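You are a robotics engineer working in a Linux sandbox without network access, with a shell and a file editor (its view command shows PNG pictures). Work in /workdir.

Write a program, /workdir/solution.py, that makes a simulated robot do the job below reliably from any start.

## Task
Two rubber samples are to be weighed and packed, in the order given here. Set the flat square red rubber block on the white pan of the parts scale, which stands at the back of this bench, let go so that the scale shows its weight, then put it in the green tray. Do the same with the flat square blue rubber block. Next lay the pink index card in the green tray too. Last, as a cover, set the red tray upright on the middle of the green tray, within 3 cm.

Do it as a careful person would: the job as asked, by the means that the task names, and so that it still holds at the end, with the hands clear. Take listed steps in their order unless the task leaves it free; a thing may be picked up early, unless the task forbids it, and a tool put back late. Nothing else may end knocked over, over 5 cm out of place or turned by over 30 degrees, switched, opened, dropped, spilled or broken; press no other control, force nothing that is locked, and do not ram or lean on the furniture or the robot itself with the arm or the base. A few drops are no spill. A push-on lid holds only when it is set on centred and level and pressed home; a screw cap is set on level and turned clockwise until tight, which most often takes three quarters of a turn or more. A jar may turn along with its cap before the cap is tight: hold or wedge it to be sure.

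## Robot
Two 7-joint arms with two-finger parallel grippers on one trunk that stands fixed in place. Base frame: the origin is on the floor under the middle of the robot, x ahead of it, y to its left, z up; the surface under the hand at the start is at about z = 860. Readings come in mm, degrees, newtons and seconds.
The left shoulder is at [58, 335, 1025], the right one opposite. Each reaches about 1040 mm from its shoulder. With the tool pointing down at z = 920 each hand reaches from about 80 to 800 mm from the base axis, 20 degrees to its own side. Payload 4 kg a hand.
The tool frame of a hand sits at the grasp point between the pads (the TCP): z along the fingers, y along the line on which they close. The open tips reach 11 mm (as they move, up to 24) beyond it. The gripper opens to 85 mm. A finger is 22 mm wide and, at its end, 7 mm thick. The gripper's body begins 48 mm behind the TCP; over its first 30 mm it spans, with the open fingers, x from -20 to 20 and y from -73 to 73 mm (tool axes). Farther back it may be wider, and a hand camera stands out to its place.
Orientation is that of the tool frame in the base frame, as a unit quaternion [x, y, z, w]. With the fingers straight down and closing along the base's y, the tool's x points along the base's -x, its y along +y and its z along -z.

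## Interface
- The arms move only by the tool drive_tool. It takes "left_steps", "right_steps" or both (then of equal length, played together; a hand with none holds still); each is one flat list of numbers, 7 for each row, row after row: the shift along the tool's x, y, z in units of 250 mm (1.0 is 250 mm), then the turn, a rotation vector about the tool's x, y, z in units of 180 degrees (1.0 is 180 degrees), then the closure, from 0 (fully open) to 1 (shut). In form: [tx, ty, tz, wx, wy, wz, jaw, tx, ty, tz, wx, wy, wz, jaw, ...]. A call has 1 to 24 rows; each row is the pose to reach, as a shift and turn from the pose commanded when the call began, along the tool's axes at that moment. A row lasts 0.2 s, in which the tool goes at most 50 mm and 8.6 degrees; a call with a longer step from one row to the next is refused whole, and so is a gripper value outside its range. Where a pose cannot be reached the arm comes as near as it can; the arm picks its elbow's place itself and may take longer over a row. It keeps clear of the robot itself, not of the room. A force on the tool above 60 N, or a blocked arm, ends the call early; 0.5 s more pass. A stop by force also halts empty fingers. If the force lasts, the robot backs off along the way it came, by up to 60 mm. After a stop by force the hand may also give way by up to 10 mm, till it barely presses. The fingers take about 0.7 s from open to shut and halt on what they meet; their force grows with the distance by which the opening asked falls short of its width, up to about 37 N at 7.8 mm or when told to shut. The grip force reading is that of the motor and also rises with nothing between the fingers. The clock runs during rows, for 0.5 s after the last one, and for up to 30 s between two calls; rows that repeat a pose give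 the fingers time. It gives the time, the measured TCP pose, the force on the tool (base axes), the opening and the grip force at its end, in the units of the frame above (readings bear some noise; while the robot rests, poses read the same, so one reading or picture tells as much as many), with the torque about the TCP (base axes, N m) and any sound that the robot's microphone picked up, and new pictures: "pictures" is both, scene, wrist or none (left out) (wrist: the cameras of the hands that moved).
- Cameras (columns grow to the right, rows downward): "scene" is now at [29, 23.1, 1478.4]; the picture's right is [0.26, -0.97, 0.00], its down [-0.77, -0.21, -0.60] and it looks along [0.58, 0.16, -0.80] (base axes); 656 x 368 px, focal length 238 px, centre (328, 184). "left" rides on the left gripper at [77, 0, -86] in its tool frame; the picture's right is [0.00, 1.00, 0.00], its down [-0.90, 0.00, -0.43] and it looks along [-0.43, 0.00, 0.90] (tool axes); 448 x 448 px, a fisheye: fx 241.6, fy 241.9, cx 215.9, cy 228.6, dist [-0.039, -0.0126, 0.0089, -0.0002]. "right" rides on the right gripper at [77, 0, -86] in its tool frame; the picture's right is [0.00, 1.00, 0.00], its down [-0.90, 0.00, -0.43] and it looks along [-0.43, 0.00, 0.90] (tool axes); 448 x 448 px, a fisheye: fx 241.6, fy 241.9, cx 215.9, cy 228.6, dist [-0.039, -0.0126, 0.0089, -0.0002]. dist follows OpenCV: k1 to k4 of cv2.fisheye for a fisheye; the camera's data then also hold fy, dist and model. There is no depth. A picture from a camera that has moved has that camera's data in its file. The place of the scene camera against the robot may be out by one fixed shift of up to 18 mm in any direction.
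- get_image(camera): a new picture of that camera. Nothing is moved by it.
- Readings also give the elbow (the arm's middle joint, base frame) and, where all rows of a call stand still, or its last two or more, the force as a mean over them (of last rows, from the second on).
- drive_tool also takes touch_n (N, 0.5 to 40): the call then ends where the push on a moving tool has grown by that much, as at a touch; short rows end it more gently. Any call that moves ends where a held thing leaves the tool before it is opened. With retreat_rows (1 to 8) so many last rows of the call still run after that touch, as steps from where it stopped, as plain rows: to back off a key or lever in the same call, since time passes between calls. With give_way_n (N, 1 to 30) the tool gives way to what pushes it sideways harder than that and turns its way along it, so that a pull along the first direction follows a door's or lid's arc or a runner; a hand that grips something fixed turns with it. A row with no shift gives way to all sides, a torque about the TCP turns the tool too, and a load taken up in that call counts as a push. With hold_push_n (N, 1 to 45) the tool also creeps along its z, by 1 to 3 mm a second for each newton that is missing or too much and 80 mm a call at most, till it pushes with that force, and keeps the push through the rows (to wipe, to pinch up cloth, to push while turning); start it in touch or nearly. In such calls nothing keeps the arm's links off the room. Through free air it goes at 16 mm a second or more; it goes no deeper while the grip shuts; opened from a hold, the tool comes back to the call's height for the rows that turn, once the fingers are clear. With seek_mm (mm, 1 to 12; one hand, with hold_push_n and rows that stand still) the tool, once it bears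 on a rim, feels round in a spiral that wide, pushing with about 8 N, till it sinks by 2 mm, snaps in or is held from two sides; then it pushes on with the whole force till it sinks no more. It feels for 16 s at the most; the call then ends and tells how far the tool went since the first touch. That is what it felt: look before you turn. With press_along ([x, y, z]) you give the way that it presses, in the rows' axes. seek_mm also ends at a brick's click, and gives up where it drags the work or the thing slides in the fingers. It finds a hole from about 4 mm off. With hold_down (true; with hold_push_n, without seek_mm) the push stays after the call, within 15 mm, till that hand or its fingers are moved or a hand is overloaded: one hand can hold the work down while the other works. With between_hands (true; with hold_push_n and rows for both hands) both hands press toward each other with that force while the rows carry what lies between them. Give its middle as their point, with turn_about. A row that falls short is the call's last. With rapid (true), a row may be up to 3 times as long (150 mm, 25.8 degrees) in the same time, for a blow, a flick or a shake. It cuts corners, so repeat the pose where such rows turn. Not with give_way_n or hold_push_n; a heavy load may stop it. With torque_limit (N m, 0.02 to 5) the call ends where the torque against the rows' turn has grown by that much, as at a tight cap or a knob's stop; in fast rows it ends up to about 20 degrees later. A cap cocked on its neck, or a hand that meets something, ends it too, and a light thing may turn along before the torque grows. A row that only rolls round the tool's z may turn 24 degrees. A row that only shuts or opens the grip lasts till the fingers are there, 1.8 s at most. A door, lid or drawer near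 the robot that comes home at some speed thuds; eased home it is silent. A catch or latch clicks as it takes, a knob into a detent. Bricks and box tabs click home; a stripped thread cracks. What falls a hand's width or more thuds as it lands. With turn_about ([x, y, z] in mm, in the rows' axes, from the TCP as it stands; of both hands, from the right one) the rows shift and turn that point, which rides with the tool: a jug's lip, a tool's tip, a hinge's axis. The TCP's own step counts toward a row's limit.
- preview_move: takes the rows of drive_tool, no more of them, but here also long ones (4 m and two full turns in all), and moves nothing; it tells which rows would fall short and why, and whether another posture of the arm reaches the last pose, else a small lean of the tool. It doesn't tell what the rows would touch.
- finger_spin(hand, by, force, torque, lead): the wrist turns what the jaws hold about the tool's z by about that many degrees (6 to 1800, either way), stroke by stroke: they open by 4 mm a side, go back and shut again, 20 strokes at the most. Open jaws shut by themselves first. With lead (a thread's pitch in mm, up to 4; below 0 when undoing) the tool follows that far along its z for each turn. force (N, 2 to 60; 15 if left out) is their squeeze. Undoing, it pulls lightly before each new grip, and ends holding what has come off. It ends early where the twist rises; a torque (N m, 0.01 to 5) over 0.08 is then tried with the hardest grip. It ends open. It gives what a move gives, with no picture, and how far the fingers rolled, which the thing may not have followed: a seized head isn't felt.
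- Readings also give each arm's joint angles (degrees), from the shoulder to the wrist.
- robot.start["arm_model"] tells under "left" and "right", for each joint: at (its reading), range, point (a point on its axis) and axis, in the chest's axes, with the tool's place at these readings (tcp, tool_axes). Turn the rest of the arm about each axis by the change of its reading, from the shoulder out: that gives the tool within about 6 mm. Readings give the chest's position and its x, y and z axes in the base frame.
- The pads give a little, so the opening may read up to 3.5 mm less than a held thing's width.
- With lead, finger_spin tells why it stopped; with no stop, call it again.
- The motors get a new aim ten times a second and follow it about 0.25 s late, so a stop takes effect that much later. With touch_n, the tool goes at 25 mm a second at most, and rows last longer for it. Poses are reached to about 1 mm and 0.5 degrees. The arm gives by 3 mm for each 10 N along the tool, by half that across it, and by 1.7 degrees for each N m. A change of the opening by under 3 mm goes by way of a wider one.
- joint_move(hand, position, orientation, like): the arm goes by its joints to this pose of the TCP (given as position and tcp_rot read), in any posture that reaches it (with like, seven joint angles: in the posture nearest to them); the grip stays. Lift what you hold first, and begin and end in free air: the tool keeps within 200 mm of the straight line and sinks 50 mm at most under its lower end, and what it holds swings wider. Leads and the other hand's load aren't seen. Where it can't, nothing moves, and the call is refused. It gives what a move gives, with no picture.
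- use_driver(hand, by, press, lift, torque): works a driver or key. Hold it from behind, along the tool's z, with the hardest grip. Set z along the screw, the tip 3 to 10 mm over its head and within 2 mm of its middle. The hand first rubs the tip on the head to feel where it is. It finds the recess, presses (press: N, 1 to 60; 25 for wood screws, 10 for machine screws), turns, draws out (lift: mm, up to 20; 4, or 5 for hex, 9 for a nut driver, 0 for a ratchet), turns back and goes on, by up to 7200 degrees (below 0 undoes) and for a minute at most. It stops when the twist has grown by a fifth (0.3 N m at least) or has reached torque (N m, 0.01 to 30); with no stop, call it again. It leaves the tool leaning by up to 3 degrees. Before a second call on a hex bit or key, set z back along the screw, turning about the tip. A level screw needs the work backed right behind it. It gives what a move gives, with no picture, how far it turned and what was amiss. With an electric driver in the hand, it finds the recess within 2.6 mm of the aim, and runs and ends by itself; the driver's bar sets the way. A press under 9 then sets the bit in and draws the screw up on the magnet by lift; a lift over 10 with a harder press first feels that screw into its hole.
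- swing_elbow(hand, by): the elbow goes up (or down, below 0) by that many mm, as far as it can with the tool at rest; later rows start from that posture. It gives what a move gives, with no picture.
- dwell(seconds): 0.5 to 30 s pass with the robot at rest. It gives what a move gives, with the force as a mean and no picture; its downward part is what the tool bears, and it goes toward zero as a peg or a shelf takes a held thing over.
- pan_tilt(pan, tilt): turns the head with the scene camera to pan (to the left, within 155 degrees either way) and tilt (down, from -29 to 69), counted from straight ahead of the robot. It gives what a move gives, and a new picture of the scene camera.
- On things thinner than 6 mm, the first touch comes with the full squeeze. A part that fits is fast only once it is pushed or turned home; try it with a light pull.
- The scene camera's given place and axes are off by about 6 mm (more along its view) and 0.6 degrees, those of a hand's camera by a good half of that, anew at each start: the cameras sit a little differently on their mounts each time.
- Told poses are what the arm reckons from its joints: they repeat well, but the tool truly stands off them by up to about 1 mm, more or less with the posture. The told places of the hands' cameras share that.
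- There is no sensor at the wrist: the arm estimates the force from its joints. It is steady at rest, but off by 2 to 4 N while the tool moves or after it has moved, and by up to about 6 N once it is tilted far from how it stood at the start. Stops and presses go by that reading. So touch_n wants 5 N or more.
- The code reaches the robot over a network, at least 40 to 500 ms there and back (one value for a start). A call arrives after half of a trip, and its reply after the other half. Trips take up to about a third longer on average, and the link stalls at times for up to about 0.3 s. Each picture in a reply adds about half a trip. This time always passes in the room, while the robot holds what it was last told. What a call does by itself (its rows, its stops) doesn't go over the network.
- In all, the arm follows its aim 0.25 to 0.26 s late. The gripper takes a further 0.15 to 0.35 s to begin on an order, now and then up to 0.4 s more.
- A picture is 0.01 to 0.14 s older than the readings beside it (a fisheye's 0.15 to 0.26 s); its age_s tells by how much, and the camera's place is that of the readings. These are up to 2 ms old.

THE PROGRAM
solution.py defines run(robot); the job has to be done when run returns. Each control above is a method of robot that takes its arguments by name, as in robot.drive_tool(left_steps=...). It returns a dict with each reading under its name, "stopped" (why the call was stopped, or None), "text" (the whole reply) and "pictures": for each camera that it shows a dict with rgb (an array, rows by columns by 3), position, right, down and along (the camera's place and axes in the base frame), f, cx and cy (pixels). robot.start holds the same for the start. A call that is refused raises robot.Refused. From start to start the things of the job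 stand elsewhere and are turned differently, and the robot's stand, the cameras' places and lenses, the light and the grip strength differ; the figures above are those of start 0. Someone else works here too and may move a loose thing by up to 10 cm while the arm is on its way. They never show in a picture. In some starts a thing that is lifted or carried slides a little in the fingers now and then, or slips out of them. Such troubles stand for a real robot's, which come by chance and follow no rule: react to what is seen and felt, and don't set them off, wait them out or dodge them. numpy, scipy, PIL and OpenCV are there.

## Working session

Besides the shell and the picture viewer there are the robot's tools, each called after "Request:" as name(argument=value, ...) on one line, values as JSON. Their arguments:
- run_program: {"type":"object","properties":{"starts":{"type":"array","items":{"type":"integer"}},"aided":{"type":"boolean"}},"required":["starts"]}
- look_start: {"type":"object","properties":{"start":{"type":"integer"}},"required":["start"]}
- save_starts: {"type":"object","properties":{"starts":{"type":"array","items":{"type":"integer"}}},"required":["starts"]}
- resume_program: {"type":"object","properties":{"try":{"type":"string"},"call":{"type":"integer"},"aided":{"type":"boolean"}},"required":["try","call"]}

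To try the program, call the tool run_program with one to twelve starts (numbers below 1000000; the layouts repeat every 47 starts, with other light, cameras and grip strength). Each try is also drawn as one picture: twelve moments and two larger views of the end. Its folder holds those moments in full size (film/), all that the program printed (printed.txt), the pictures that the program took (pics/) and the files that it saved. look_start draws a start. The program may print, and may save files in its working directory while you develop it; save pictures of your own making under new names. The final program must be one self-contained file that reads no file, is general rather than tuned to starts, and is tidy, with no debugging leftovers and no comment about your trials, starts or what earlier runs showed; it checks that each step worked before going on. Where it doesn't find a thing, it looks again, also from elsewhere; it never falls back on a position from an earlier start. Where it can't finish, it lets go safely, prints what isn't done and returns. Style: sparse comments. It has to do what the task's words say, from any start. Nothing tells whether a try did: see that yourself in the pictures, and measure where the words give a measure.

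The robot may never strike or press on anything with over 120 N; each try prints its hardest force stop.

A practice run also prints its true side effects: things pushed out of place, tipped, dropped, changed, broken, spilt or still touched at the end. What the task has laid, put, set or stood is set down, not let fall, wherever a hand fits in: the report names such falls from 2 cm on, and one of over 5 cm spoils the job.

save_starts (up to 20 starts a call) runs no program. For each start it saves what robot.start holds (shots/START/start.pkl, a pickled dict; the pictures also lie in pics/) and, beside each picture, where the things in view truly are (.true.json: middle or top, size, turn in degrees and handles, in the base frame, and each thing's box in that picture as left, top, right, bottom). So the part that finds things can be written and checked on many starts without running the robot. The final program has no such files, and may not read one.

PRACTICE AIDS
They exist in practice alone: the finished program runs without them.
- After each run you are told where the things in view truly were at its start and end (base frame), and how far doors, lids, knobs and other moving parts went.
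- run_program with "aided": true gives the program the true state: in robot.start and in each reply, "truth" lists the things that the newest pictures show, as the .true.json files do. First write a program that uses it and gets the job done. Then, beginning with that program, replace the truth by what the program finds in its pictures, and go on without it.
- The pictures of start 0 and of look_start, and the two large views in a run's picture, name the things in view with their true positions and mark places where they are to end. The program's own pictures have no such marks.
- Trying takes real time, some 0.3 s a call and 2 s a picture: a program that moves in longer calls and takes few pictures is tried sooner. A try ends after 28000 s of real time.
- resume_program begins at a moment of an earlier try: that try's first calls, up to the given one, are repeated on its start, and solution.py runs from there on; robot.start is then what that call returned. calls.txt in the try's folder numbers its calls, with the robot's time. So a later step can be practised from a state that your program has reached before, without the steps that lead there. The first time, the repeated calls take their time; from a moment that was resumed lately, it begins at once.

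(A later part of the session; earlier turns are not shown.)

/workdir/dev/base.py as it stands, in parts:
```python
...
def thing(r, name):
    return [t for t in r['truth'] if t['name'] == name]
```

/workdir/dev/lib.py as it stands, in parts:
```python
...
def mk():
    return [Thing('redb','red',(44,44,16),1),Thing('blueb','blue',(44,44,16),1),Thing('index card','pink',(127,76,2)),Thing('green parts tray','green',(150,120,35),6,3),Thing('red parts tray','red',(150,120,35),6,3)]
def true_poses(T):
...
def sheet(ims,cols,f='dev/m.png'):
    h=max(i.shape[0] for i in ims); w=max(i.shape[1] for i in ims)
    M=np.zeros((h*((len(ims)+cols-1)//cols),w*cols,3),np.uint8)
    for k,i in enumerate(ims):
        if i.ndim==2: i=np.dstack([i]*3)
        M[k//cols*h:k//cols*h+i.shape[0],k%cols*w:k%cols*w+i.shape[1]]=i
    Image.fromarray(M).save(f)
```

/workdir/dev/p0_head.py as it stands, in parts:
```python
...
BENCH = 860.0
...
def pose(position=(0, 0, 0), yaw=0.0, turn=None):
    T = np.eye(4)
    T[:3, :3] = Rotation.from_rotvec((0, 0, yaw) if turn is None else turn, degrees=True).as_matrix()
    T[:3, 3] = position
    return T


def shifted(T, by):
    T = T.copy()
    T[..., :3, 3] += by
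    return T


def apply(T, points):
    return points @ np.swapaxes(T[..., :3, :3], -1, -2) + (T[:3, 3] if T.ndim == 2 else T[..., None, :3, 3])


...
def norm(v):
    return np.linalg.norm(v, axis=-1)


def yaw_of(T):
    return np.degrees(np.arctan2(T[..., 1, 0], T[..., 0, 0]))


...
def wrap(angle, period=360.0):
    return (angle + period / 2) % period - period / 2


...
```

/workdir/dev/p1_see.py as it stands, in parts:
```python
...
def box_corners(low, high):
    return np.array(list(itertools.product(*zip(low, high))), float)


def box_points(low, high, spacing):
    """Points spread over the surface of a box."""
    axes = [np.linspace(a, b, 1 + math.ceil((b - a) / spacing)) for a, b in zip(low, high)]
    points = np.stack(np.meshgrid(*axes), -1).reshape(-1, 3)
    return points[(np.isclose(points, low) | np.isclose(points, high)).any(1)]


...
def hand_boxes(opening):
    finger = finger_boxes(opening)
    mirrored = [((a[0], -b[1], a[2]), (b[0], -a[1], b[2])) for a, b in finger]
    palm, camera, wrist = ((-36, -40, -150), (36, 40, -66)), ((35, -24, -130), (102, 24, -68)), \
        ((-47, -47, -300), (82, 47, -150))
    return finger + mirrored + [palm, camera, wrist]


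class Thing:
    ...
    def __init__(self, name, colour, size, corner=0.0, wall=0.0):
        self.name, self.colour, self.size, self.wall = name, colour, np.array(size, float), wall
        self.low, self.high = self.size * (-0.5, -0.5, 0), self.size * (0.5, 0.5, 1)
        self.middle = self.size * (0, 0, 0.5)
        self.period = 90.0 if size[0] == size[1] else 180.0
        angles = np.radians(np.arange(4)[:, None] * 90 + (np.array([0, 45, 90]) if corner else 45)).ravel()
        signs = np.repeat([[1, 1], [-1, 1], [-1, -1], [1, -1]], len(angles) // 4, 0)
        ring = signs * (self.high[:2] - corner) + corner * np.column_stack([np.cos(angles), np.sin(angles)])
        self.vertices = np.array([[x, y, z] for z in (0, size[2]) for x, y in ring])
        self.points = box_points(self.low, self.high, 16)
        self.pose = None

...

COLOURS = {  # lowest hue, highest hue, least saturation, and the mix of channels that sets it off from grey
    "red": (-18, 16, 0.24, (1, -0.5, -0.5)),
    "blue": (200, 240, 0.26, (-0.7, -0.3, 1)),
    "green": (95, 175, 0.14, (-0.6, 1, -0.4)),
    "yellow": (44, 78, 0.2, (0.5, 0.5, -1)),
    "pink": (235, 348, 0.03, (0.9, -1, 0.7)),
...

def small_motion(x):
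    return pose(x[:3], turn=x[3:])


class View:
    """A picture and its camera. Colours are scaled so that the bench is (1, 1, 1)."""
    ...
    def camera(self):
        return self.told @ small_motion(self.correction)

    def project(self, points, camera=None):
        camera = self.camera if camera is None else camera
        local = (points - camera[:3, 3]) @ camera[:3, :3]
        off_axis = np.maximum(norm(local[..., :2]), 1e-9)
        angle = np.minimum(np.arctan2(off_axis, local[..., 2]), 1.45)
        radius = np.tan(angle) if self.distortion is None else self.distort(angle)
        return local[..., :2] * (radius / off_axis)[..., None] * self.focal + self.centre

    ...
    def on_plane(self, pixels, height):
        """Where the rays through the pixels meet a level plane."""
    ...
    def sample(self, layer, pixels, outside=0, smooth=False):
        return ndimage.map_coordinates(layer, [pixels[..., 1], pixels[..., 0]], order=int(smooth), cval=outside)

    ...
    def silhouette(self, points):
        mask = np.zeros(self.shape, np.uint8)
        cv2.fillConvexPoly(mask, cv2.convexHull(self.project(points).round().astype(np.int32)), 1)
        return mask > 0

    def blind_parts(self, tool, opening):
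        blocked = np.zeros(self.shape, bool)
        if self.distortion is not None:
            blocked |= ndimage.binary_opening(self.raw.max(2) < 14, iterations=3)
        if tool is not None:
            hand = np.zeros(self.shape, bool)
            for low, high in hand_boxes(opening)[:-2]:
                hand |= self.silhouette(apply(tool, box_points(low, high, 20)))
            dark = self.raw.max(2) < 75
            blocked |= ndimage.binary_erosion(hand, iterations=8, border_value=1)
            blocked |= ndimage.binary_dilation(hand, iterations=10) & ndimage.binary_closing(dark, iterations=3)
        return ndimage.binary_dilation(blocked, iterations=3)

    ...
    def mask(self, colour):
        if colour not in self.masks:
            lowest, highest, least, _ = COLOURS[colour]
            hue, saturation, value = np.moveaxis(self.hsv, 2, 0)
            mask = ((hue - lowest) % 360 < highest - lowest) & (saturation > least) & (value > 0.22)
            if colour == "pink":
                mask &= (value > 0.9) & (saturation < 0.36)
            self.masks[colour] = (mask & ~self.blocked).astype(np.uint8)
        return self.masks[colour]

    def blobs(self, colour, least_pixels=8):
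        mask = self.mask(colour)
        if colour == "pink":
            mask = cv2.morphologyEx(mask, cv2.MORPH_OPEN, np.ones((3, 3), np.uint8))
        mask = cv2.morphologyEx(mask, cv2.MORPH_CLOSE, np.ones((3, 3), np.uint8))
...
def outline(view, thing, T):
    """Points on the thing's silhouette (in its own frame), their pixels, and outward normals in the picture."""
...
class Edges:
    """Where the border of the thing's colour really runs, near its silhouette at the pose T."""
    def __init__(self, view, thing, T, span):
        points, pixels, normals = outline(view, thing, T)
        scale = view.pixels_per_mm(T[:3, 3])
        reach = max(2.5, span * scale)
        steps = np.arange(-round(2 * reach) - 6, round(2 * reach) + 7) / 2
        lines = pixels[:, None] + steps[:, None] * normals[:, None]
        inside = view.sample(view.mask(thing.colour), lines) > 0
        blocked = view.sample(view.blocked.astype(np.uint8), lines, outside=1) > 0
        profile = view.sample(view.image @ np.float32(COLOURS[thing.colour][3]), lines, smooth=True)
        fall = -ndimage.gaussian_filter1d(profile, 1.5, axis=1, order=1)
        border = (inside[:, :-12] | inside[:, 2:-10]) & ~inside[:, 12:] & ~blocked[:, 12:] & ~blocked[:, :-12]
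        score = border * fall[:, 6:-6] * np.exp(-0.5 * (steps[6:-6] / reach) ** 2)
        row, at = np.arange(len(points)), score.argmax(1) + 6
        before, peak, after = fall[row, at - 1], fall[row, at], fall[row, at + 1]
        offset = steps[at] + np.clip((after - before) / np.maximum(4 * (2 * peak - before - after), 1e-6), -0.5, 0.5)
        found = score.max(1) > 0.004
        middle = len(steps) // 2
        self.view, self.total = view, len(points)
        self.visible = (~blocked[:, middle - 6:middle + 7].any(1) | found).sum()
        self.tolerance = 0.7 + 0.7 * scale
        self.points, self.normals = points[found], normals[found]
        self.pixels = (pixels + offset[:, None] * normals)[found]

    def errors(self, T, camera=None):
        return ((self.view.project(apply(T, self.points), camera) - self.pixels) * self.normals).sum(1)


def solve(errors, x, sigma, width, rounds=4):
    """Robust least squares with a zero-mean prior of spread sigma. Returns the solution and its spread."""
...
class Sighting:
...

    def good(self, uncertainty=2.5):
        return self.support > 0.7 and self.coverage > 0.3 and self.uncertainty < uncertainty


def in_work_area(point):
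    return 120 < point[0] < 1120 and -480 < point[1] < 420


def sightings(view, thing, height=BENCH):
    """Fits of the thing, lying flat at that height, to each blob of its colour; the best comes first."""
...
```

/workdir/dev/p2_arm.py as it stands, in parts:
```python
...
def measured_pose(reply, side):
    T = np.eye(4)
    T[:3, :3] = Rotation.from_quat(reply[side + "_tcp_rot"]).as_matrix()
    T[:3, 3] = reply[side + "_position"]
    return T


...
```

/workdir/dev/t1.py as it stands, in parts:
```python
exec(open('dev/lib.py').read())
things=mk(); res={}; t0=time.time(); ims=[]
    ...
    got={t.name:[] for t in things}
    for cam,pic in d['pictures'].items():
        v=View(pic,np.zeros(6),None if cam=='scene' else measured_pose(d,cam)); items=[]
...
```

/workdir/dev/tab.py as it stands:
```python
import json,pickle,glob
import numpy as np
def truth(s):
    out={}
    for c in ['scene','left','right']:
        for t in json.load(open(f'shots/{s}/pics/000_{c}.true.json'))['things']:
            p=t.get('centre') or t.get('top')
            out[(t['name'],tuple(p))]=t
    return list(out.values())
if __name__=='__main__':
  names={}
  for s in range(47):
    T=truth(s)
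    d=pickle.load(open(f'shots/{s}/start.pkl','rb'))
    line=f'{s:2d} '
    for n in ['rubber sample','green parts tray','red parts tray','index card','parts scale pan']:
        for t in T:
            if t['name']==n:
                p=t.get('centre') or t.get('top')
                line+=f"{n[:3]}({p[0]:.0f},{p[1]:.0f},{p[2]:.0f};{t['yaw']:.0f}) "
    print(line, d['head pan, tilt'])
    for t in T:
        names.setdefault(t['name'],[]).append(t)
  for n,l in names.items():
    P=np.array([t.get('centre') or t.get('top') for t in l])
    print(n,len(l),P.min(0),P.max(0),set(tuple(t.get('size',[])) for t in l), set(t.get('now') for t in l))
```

View /workdir/dev/m.png

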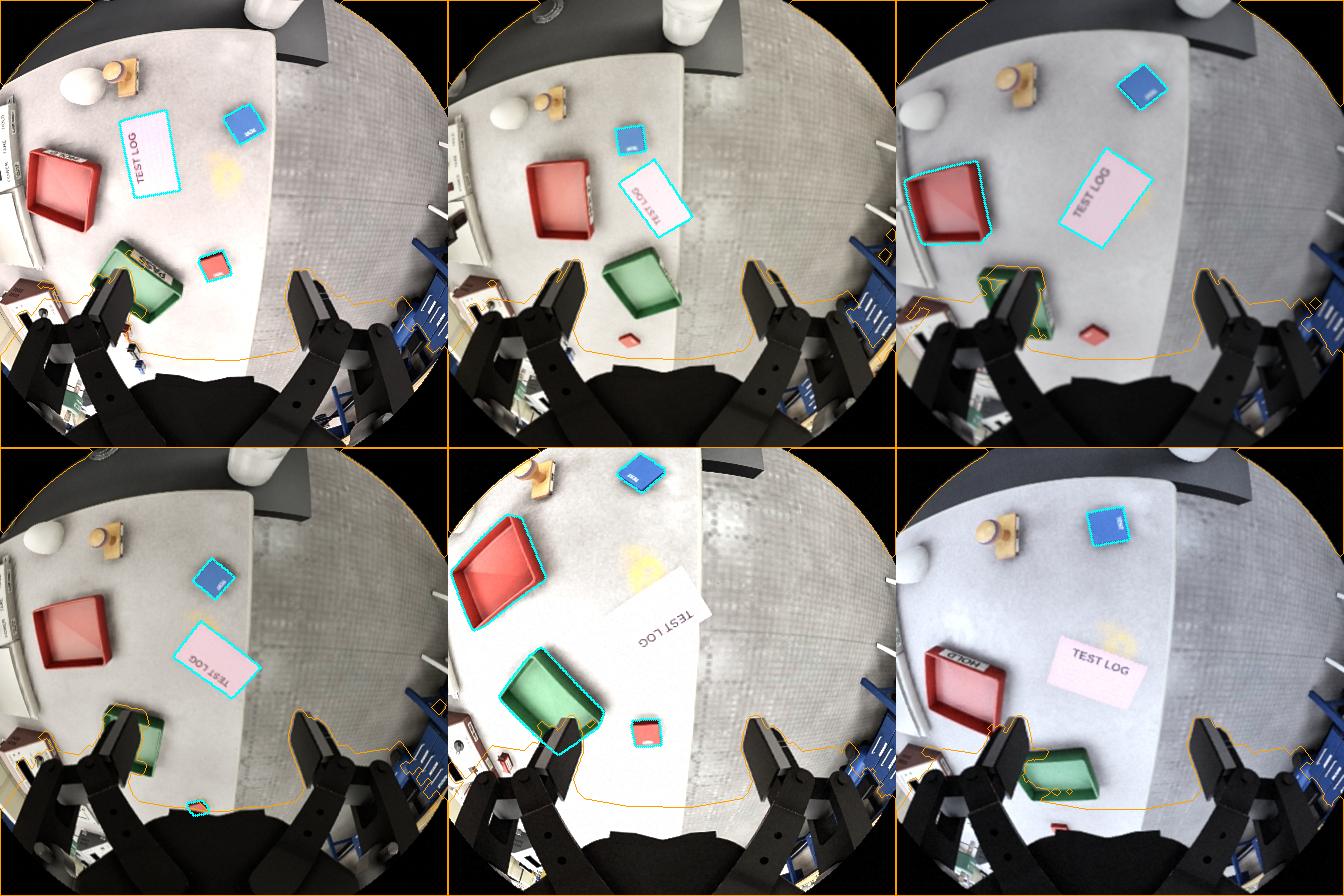

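```bash
cd /workdir; cat > dev/t2.py <<'E'
exec(open('dev/lib.py').read())
things=mk(); ims=[]
def zoom(v,th,S,n=420):
    u=outline(v,th,S.pose)[1]; c=(u.min(0)+u.max(0))/2; r=np.ptp(u,axis=0).max()/2+8; k=n/(2*r)
    M=np.array([[k,0,-(c[0]-r)*k],[0,k,-(c[1]-r)*k]])
    im=cv2.warpAffine(v.raw.astype(np.uint8),M,(n,n),flags=cv2.INTER_CUBIC)
    for p in u: cv2.circle(im,tuple((p@M[:,:2].T+M[:,2]).round().astype(int)),1,(0,255,255),-1)
    for p in S.edges[0].pixels: cv2.circle(im,tuple((p@M[:,:2].T+M[:,2]).round().astype(int)),2,(255,255,0),-1)
    cv2.putText(im,'%.2f %.2f'%(S.support,S.coverage),(3,14),0,.5,(0,0,0),1)
    return im
if __name__=='__main__':
  log=pickle.load(open('runs/006_start21/log.pkl','rb'))
  for i,ks in ((1,(1,3)),(2,(4,)),(4,(0,3)),(5,(3,))):
    d=log[i]; cam='left' if i<5 else 'scene'; v=View(d['pictures'][cam],np.zeros(6),measured_pose(d,cam) if i<5 else None)
    for k in ks: ims.append(zoom(v,things[k],sightings(v,things[k])[0]))
  sheet(ims,3)
E
python3 dev/t2.py
```

```text
(no output)
```

View /workdir/dev/m.png

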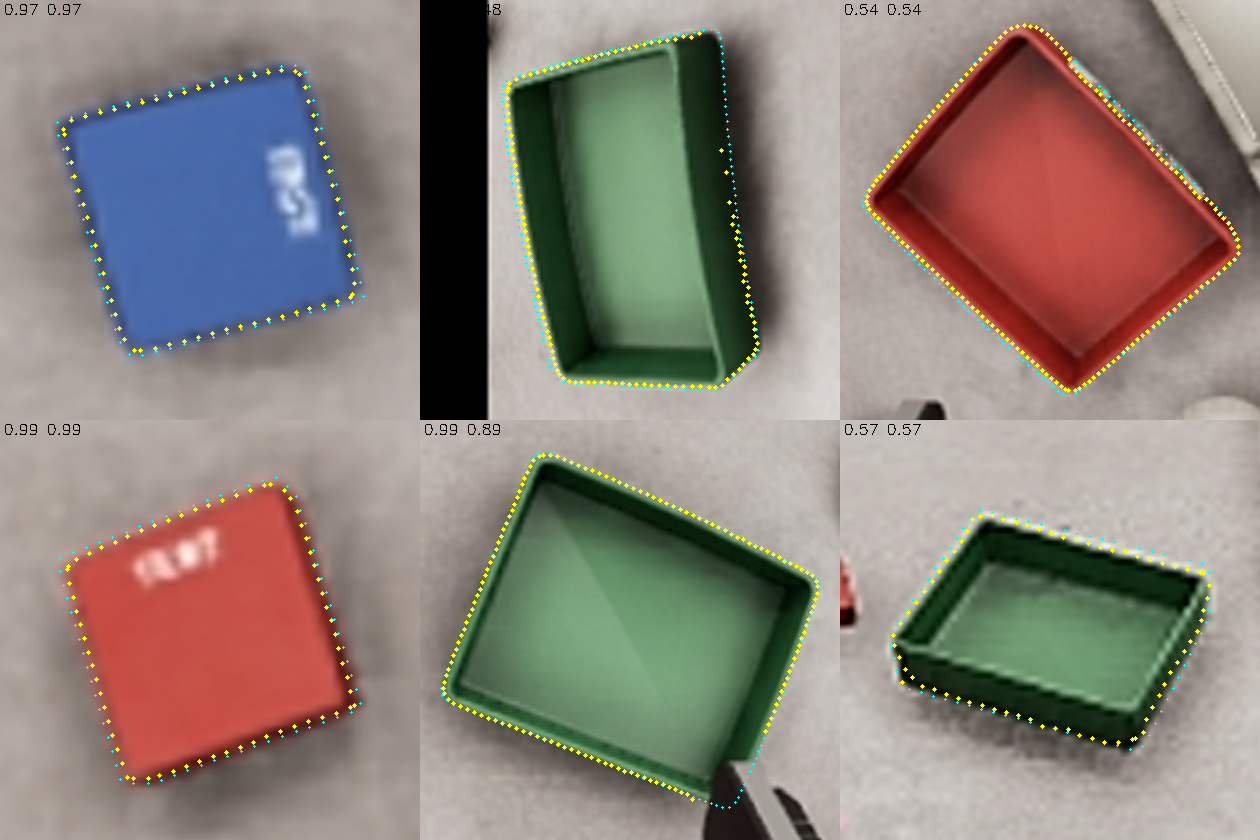

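```bash
cd /workdir; python3 - <<'E'
s=open('dev/p1_see.py').read()
s=s.replace('''            lowest, highest, least, _ = COLOURS[colour]
            hue, saturation, value = np.moveaxis(self.hsv, 2, 0)
            mask = ((hue - lowest) % 360 < highest - lowest) & (saturation > least) & (value > 0.22)
            if colour == "pink":
                mask &= (value > 0.9) & (saturation < 0.36)
''','''            hue, saturation, value = np.moveaxis(self.hsv, 2, 0)
            if colour == "pink":
                red, green, blue = np.moveaxis(cv2.GaussianBlur(self.image, (0, 0), 1.0), 2, 0)
                magenta = (np.minimum(red, blue) - green > 0.022) & (value > 0.85)
                glaring = (np.maximum(red, blue) - green > 0.04) & (green > 1.0) & (self.raw.max(2) > 245) \\
                    & (blue - green > -0.03)
                mask = (magenta | glaring) & (saturation < 0.34)
            else:
                lowest, highest, least = HUES[colour]
                mask = ((hue - lowest) % 360 < highest - lowest) & (saturation > least) & (saturation * value > 0.04)
''')
a=s.index('COLOURS = {'); b=s.index('def small_motion')
s=s[:a]+'''HUES = {"red": (-18, 16, 0.24), "blue": (200, 240, 0.26), "green": (95, 175, 0.14), "yellow": (44, 78, 0.2)}
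CHANNEL_MIXES = {"red": (1, -0.5, -0.5), "blue": (-0.7, -0.3, 1), "green": (-0.6, 1, -0.4), "pink": (0.9, -1, 0.7)}
EPS=0.3

'''+s[b:]
s=s.replace('''        profile = view.sample(view.image @ np.float32(COLOURS[thing.colour][3]), lines, smooth=True)
''','''        profile = view.sample(view.image @ np.float32(CHANNEL_MIXES[thing.colour]), lines, smooth=True)
        if thing.colour != "pink":
            profile *= (1 + EPS) / (EPS + view.sample(view.image.max(2), lines, smooth=True))
''')
s=s.replace('''hand_boxes(opening)[:-2]:''','''hand_boxes(opening)[:-2]:''')
open('dev/p1_see.py','w').write(s)
E
cat > dev/t3.py <<'E'
exec(open('dev/lib.py').read())
things=mk()
V=[]
for s in range(47):
    d=pickle.load(open(f'shots/{s}/start.pkl','rb')); tp=true_poses(truth(s))
    for cam in ('left','right'):
        V.append((s,cam,View(d['pictures'][cam],np.zeros(6),measured_pose(d,cam)),tp))
for EPS in (100,0.5,0.15):
  R={}; X=[]
  for s,cam,v,tp in V:
    x=np.zeros(6)
    for span in (14,7,4):
        v.correction=x
        E=[(th,Edges(v,th,tp[th.name],span)) for th in things]
        x,_=solve(lambda x:np.concatenate([e.errors(tp[th.name],v.told@small_motion(x))[e.points[:,2]>th.size[2]-2.1] for th,e in E]),x,(3,3,3,.4,.4,.4),max(1,span/4))
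    v.correction=x; X.append(x)
    for th in things:
        e=Edges(v,th,tp[th.name],4); r=e.errors(tp[th.name]); top=e.points[:,2]>th.size[2]-.1; bot=e.points[:,2]<.1
        if e.visible<e.total*.9: continue
        R.setdefault(th.name,[[],[],[]]); R[th.name][0]+=list(r[top]); R[th.name][1]+=list(r[bot]); R[th.name][2].append(len(r)/e.visible)
  print('EPS',EPS,np.mean(X,0),np.std(X,0))
  for k,(a,b,c) in R.items(): print('  ',k,len(c),'top',np.percentile(a,[10,50,90]),'bot',np.percentile(b,[10,50,90]),'found',np.percentile(c,[5,50]))
E
python3 dev/t3.py
```

```text
EPS 100 [ 2.74  0.51 -1.58 -0.15 -0.19 -0.17] [2.05 1.84 3.94 0.24 0.26 0.25]
   blueb 87 top [-0.03  0.29  0.7 ] bot [0.38 1.   2.  ] found [1. 1.]
   index card 91 top [-0.57 -0.22  0.05] bot [-0.34  0.03  0.56] found [0.96 1.  ]
   red parts tray 76 top [-0.19  0.06  0.33] bot [0.55 1.5  2.5 ] found [0.82 1.  ]
   redb 25 top [-0.15  0.2   0.57] bot [0.77 1.34 2.  ] found [0.94 1.  ]
   green parts tray 15 top [-0.21  0.07  0.38] bot [0.84 1.5  2.5 ] found [0.81 1.  ]
EPS 0.5 [ 3.57  0.15 -2.21 -0.32 -0.28 -0.33] [2.35 2.53 4.11 0.29 0.31 0.28]
   blueb 87 top [-0.28  0.13  0.75] bot [-0.09  0.66  1.5 ] found [0.98 1.  ]
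   index card 91 top [-0.75 -0.29  0.03] bot [-0.34  0.07  0.66] found [0.96 1.  ]
   red parts tray 76 top [-0.31  0.09  0.56] bot [0.63 1.85 2.5 ] found [0.82 1.  ]
   redb 25 top [-0.77  0.01  0.59] bot [0.85 1.62 2.5 ] found [0.94 1.  ]
   green parts tray 15 top [-0.08  0.28  0.66] bot [1.13 2.31 3.  ] found [0.81 1.  ]
EPS 0.15 [ 3.82  0.44 -2.74 -0.36 -0.33 -0.42] [2.5  3.08 4.18 0.32 0.34 0.32]
   blueb 87 top [-0.41  0.09  0.79] bot [-0.22  0.55  1.5 ] found [0.98 1.  ]
   index card 91 top [-0.84 -0.32  0.03] bot [-0.35  0.07  0.71] found [0.96 1.  ]
   red parts tray 76 top [-0.35  0.12  0.81] bot [0.54 2.   3.  ] found [0.82 1.  ]
   redb 25 top [-1.03 -0.03  0.75] bot [0.78 1.72 2.78] found [0.91 1.  ]
   green parts tray 15 top [-0.09  0.31  0.94] bot [1.3 2.5 3. ] found [0.81 1.  ]
```

```bash
cd /workdir; python3 - <<'E'
s=open('dev/p1_see.py').read()
s=s.replace('EPS=0.3\n','')
s=s.replace('''        if thing.colour != "pink":
            profile *= (1 + EPS) / (EPS + view.sample(view.image.max(2), lines, smooth=True))
''','')
s=s.replace('''        self.vertices = np.array([[x, y, z] for z in (0, size[2]) for x, y in ring])
''','''        foot = 3.5 if size[2] > 5 else 0  # the lowest part of a side is lost in its own shadow
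        self.vertices = np.array([[x, y, z] for z in (foot, size[2]) for x, y in ring])
''')
s=s.replace('''        self.tolerance = 0.7 + 0.7 * scale
''','''        self.tolerance = 0.9 + 0.7 * scale
''')
s=s.replace('''        self.pixels = (pixels + offset[:, None] * normals)[found]
''','''        self.pixels = (pixels + offset[:, None] * normals)[found]
        self.weights = np.where(self.points[:, 2] > thing.size[2] - 2.5, 1, 0.45)
''')
s=s.replace('''        return ((self.view.project(apply(T, self.points), camera) - self.pixels) * self.normals).sum(1)
''','''        offsets = self.view.project(apply(T, self.points), camera) - self.pixels
        return (offsets * self.normals).sum(1) * self.weights
''')
s=s.replace('''            for low, high in hand_boxes(opening)[:-2]:
                hand |= self.silhouette(apply(tool, box_points(low, high, 20)))
''','''            for low, high in hand_boxes(opening)[:-2]:
                cuts = np.linspace(low[1], high[1], 5)
                for a, b in zip(cuts, cuts[1:]):
                    hand |= self.silhouette(apply(tool, box_corners((low[0], a, low[2]), (high[0], b, high[2]))))
''')
s=s.replace('"yellow": (44, 78, 0.2)','"yellow": (44, 78, 0.12)')
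s=s.replace('''        return self.support > 0.7 and self.coverage > 0.3 and self.uncertainty < uncertainty''','''        return self.support > 0.72 and self.coverage > coverage and self.uncertainty < uncertainty''').replace('def good(self, uncertainty=2.5)','def good(self, uncertainty=2.5, coverage=0.5)')
s+='''def calibrate(views, seen):
    """Corrects the mount of the camera that took the views, so that its (view, thing, pose) triples agree."""
    things = list({thing: None for _, thing, _ in seen})
    centres = {t: np.median([T[:3, 3] for _, thing, T in seen if thing is t], 0) for t in things}
    seen = [(view, thing, T) for view, thing, T in seen if norm(T[:3, 3] - centres[thing]) < 16]
    base = {thing: T for _, thing, T in seen}
    x = np.concatenate([views[0].correction, np.zeros(3 * len(things))])

    def placed(x, thing):
        dx, dy, turn = x[6:].reshape(-1, 3)[things.index(thing)]
        return shifted(base[thing] @ pose(yaw=turn), (dx, dy, 0))

    seen = [(view, thing, T) for view, thing, T in seen if thing in base]
    edges = [(thing, Edges(view, thing, T @ pose(yaw=turn), 3)) for view, thing, T in seen
             for turn in [thing.period * round(float(yaw_of(base[thing]) - yaw_of(T)) / thing.period)]]

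    def errors(x):
        mount, poses = small_motion(x[:6]), {thing: placed(x, thing) for thing in base}
        return np.concatenate([e.errors(poses[thing], e.view.told @ mount) for thing, e in edges])

    for width in (6, 2, 0.8) if edges else ():
        x, _ = solve(errors, x, [2, 2, 2, 0.25, 0.25, 0.25] + [50, 50, 30] * len(things), width)
    views[0].correction[:] = x[:6]


def align_camera(view, things):
    """Corrects the camera of the view from things whose poses are known."""
    for span in (40, 25, 12, 6, 4):
        edges = [(thing.pose, Edges(view, thing, thing.pose, span)) for thing in things]
        view.correction[:], _ = solve(
            lambda x: np.concatenate([e.errors(T, view.told @ small_motion(x)) for T, e in edges]),
            view.correction, (15, 15, 15, 0.6, 0.6, 0.6), max(0.8, span / 10))


PAN_TOP, PAN_HALF = BENCH + 38, 83.0
BUTTON_HEIGHT, BUTTON_PITCH, TARE_TO_PAN = BENCH + 60, 53.0, (180.0, -68.0)
SCALE_BOXES = [((-90, -90, -38), (90, 90, 0)), ((-275, 50, -38), (-85, 90, 42)),
               ((-275, 10, -38), (-85, 50, 68)), ((-275, -90, -38), (-85, 10, 112))]


def find_pan(view):
    """Pose of the scale's pan from the row of controls beside it: blue button, yellow button, red switch."""
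    def spots(colour, height, widest):
        for contour in view.blobs(colour, 3):
            outline_on_panel = view.on_plane(contour, height)[:, :2].astype(np.float32)
            centre, radius = cv2.minEnclosingCircle(outline_on_panel)
            if 4 < radius < widest and in_work_area(centre):
                moments = cv2.moments(outline_on_panel)
                yield np.array([moments["m10"], moments["m01"]]) / moments["m00"]

    switches = list(spots("red", BUTTON_HEIGHT + 6, 24))
    for hold, tare in itertools.product(spots("blue", BUTTON_HEIGHT, 16), spots("yellow", BUTTON_HEIGHT, 16)):
        row = tare - hold
        if abs(norm(row) - BUTTON_PITCH) < 7 and any(norm(tare + row - s) < 18 for s in switches):
            return pose((*tare, PAN_TOP), math.degrees(math.atan2(row[1], row[0]))) @ pose((*TARE_TO_PAN, 0))
    return None


class Clutter:
    """A height map of whatever stands on the bench: space is free where some view saw bare bench behind it."""

    CELL = 8.0
    CORNER = np.array([80.0, -520.0])

    def __init__(self):
        xs, ys = (np.arange(n) * self.CELL + start for n, start in zip((135, 130), self.CORNER))
        self.levels = BENCH + np.arange(5, 130, 10.0)
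        self.voxels = np.stack(np.meshgrid(xs, ys, self.levels, indexing="ij"), -1)
        self.free = np.zeros(self.voxels.shape[:3], bool)
        self.bare = np.zeros(self.voxels.shape[:2], bool)
        self.heights = None

    @staticmethod
    def bare_pixels(view):
        light = np.log(cv2.GaussianBlur(view.image.mean(2), (0, 0), 1.1) + 0.05)
        slope = np.hypot(*np.gradient(light))
        hue, saturation, value = np.moveaxis(view.hsv, 2, 0)
        stain = (hue > 35) & (hue < 70) & (value > 0.9)
        plain = (slope < 0.022) & (value > 0.62) & ((saturation < 0.16) | stain) & ~view.blocked
        labels, count = ndimage.label(ndimage.binary_erosion(plain, iterations=2))
        rows, columns = np.nonzero(labels)
        distances = norm(view.on_plane(np.column_stack([columns, rows]), BENCH) - view.camera[:3, 3])
        areas = np.bincount(labels[rows, columns], (distances / view.focal[0]) ** 2, count + 1)
        return ndimage.binary_dilation((areas > 14000)[labels], iterations=2) & (view.raw.min(2) < 252)

    def add(self, view):
        bare = view.sample(self.bare_pixels(view).astype(np.uint8), view.project(self.voxels)) > 0
        self.free |= bare
        self.bare |= bare[..., 0]
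        self.heights = None

    def build(self, known):
        """known tells for points how far they are from things that have models of their own."""
        solid = np.cumprod(~self.free, 2).sum(2) * 10.0
        solid[known(self.voxels[:, :, 0]) < 12] = 0
        solid[:, self.left_edge() - 3:] = 0
        self.heights = BENCH + ndimage.grey_opening(solid, size=(2, 2))

    def left_edge(self):
        return int(np.flatnonzero(self.bare.mean(0) >= 0.5 * self.bare.mean(0).max()).max())

    def height_at(self, points, margin):
        wide = ndimage.maximum_filter(self.heights, 1 + 2 * round(margin / self.CELL))
        cells = np.round((points[..., :2] - self.CORNER) / self.CELL).astype(int)
        return wide[np.clip(cells[..., 0], 0, wide.shape[0] - 1), np.clip(cells[..., 1], 0, wide.shape[1] - 1)]


'''
open('dev/p1_see.py','w').write(s)
E
cat > dev/t4.py <<'E'
exec(open('dev/lib.py').read())
things=mk(); ims=[]; E={}
for s in range(47):
    d=pickle.load(open(f'shots/{s}/start.pkl','rb')); tp=true_poses(truth(s)); got=[]
    for cam,pic in d['pictures'].items():
        v=View(pic,np.zeros(6),None if cam=='scene' else measured_pose(d,cam))
        P=find_pan(v)
        if P is not None: E.setdefault(cam,[]).append([*(P[:2,3]-tp['parts scale pan'][:2,3]),yaw_of(P)]); got.append(cam)
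        if cam=='right' and s in (19,14,42,9) or cam=='left' and s in (3,19) or cam=='scene' and s in(1,20):
            im=v.raw.astype(np.uint8).copy(); b=Clutter.bare_pixels(v); im[b]=im[b]*[.6,1,1]; ims.append(im[:,100:548] if cam=='scene' else im)
    if not got: print(s,'no pan')
for k,v in E.items(): print(k,len(v),np.percentile(v,[0,10,50,90,100],axis=0).T)
sheet(ims,4)
log=pickle.load(open('runs/006_start21/log.pkl','rb')); tp=true_poses(truth(21)); c=np.zeros(6)
V=[View(d['pictures']['left'],c,measured_pose(d,'left')) for d in log[:5]]
for it in range(2):
    seen=[(v,th,S.pose) for v in V for th in things for S in sightings(v,th)[:1] if S.good()]
    for th in things: print(th.name,*[np.append(T[:2,3]-tp[th.name][:2,3],wrap(yaw_of(T)-yaw_of(tp[th.name]),th.period)).round(1) for v,t,T in seen if t is th])
    t0=time.time(); calibrate(V,seen); print(c,time.time()-t0)
E
python3 dev/t4.py
```

```text
scene 47 [[-20.46 -13.99  -0.08  12.58  17.45]
 [-23.54 -19.08  -3.75  14.45  23.58]
 [ -2.05  -1.    -0.16   0.32   1.05]]
right 47 [[ -6.2   -3.9    0.01   3.54   7.54]
 [-10.56  -6.1   -2.48   1.04   4.78]
 [ -0.73  -0.54  -0.04   0.46   1.04]]
left 9 [[ -6.79  -6.72  -2.5    0.89   1.38]
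 [-13.78  -6.29  -0.22   5.58   7.11]
 [ -7.3   -1.98  -0.23   0.62   0.81]]
redb [-4.8 -5.5  0.4] [-3.   4.9 -0.2] [2.8 0.5 0.1]
blueb [-6.3  3.6  1.9] [-0.3 -5.1 -0.1] [-0.   6.1 -0.3]
index card [-5.9  0.1  0.3] [-1.3 -4.5  0.3] [ 3.1 -1.   0.1] [-1.3  4.5  0.3] [2.6 1.5 0.3]
green parts tray [-3.8 -4.7 -0. ] [ 2.5 -0.3 -1. ] [-2.1  5.6 -0.2] [ 3.3  1.2 -0.3]
red parts tray [-1.3 -4.1  0. ] [ 3.7 -2.1 -0.1]
[ 1.54  4.73  0.01  0.06 -0.03  0.04] 0.3151276111602783
redb [-2.6 -0.8  0.3] [-0.7  0.1 -0.2] [-1.4 -0.8  0. ]
blueb [-2.1  2.7  1.8] [-0.7 -0.5 -0.2] [-0.7  1.  -0.3]
index card [-1.2 -0.2  0.3] [-0.5  0.4  0.3] [-0.4  1.9  0.1] [-0.7  0.2  0.2] [-1.9  0.2  0.3]
green parts tray [-1.4 -0.3 -0.5] [ 0.1  1.4 -0.8] [-0.3 -0.1 -0.3] [-1.2 -0.3 -0.4]
red parts tray [-0.8 -0.6  0.1] [-0.7 -0.4 -0.2]
[ 1.55  4.73  0.01  0.06 -0.03  0.04] 0.44210195541381836
```

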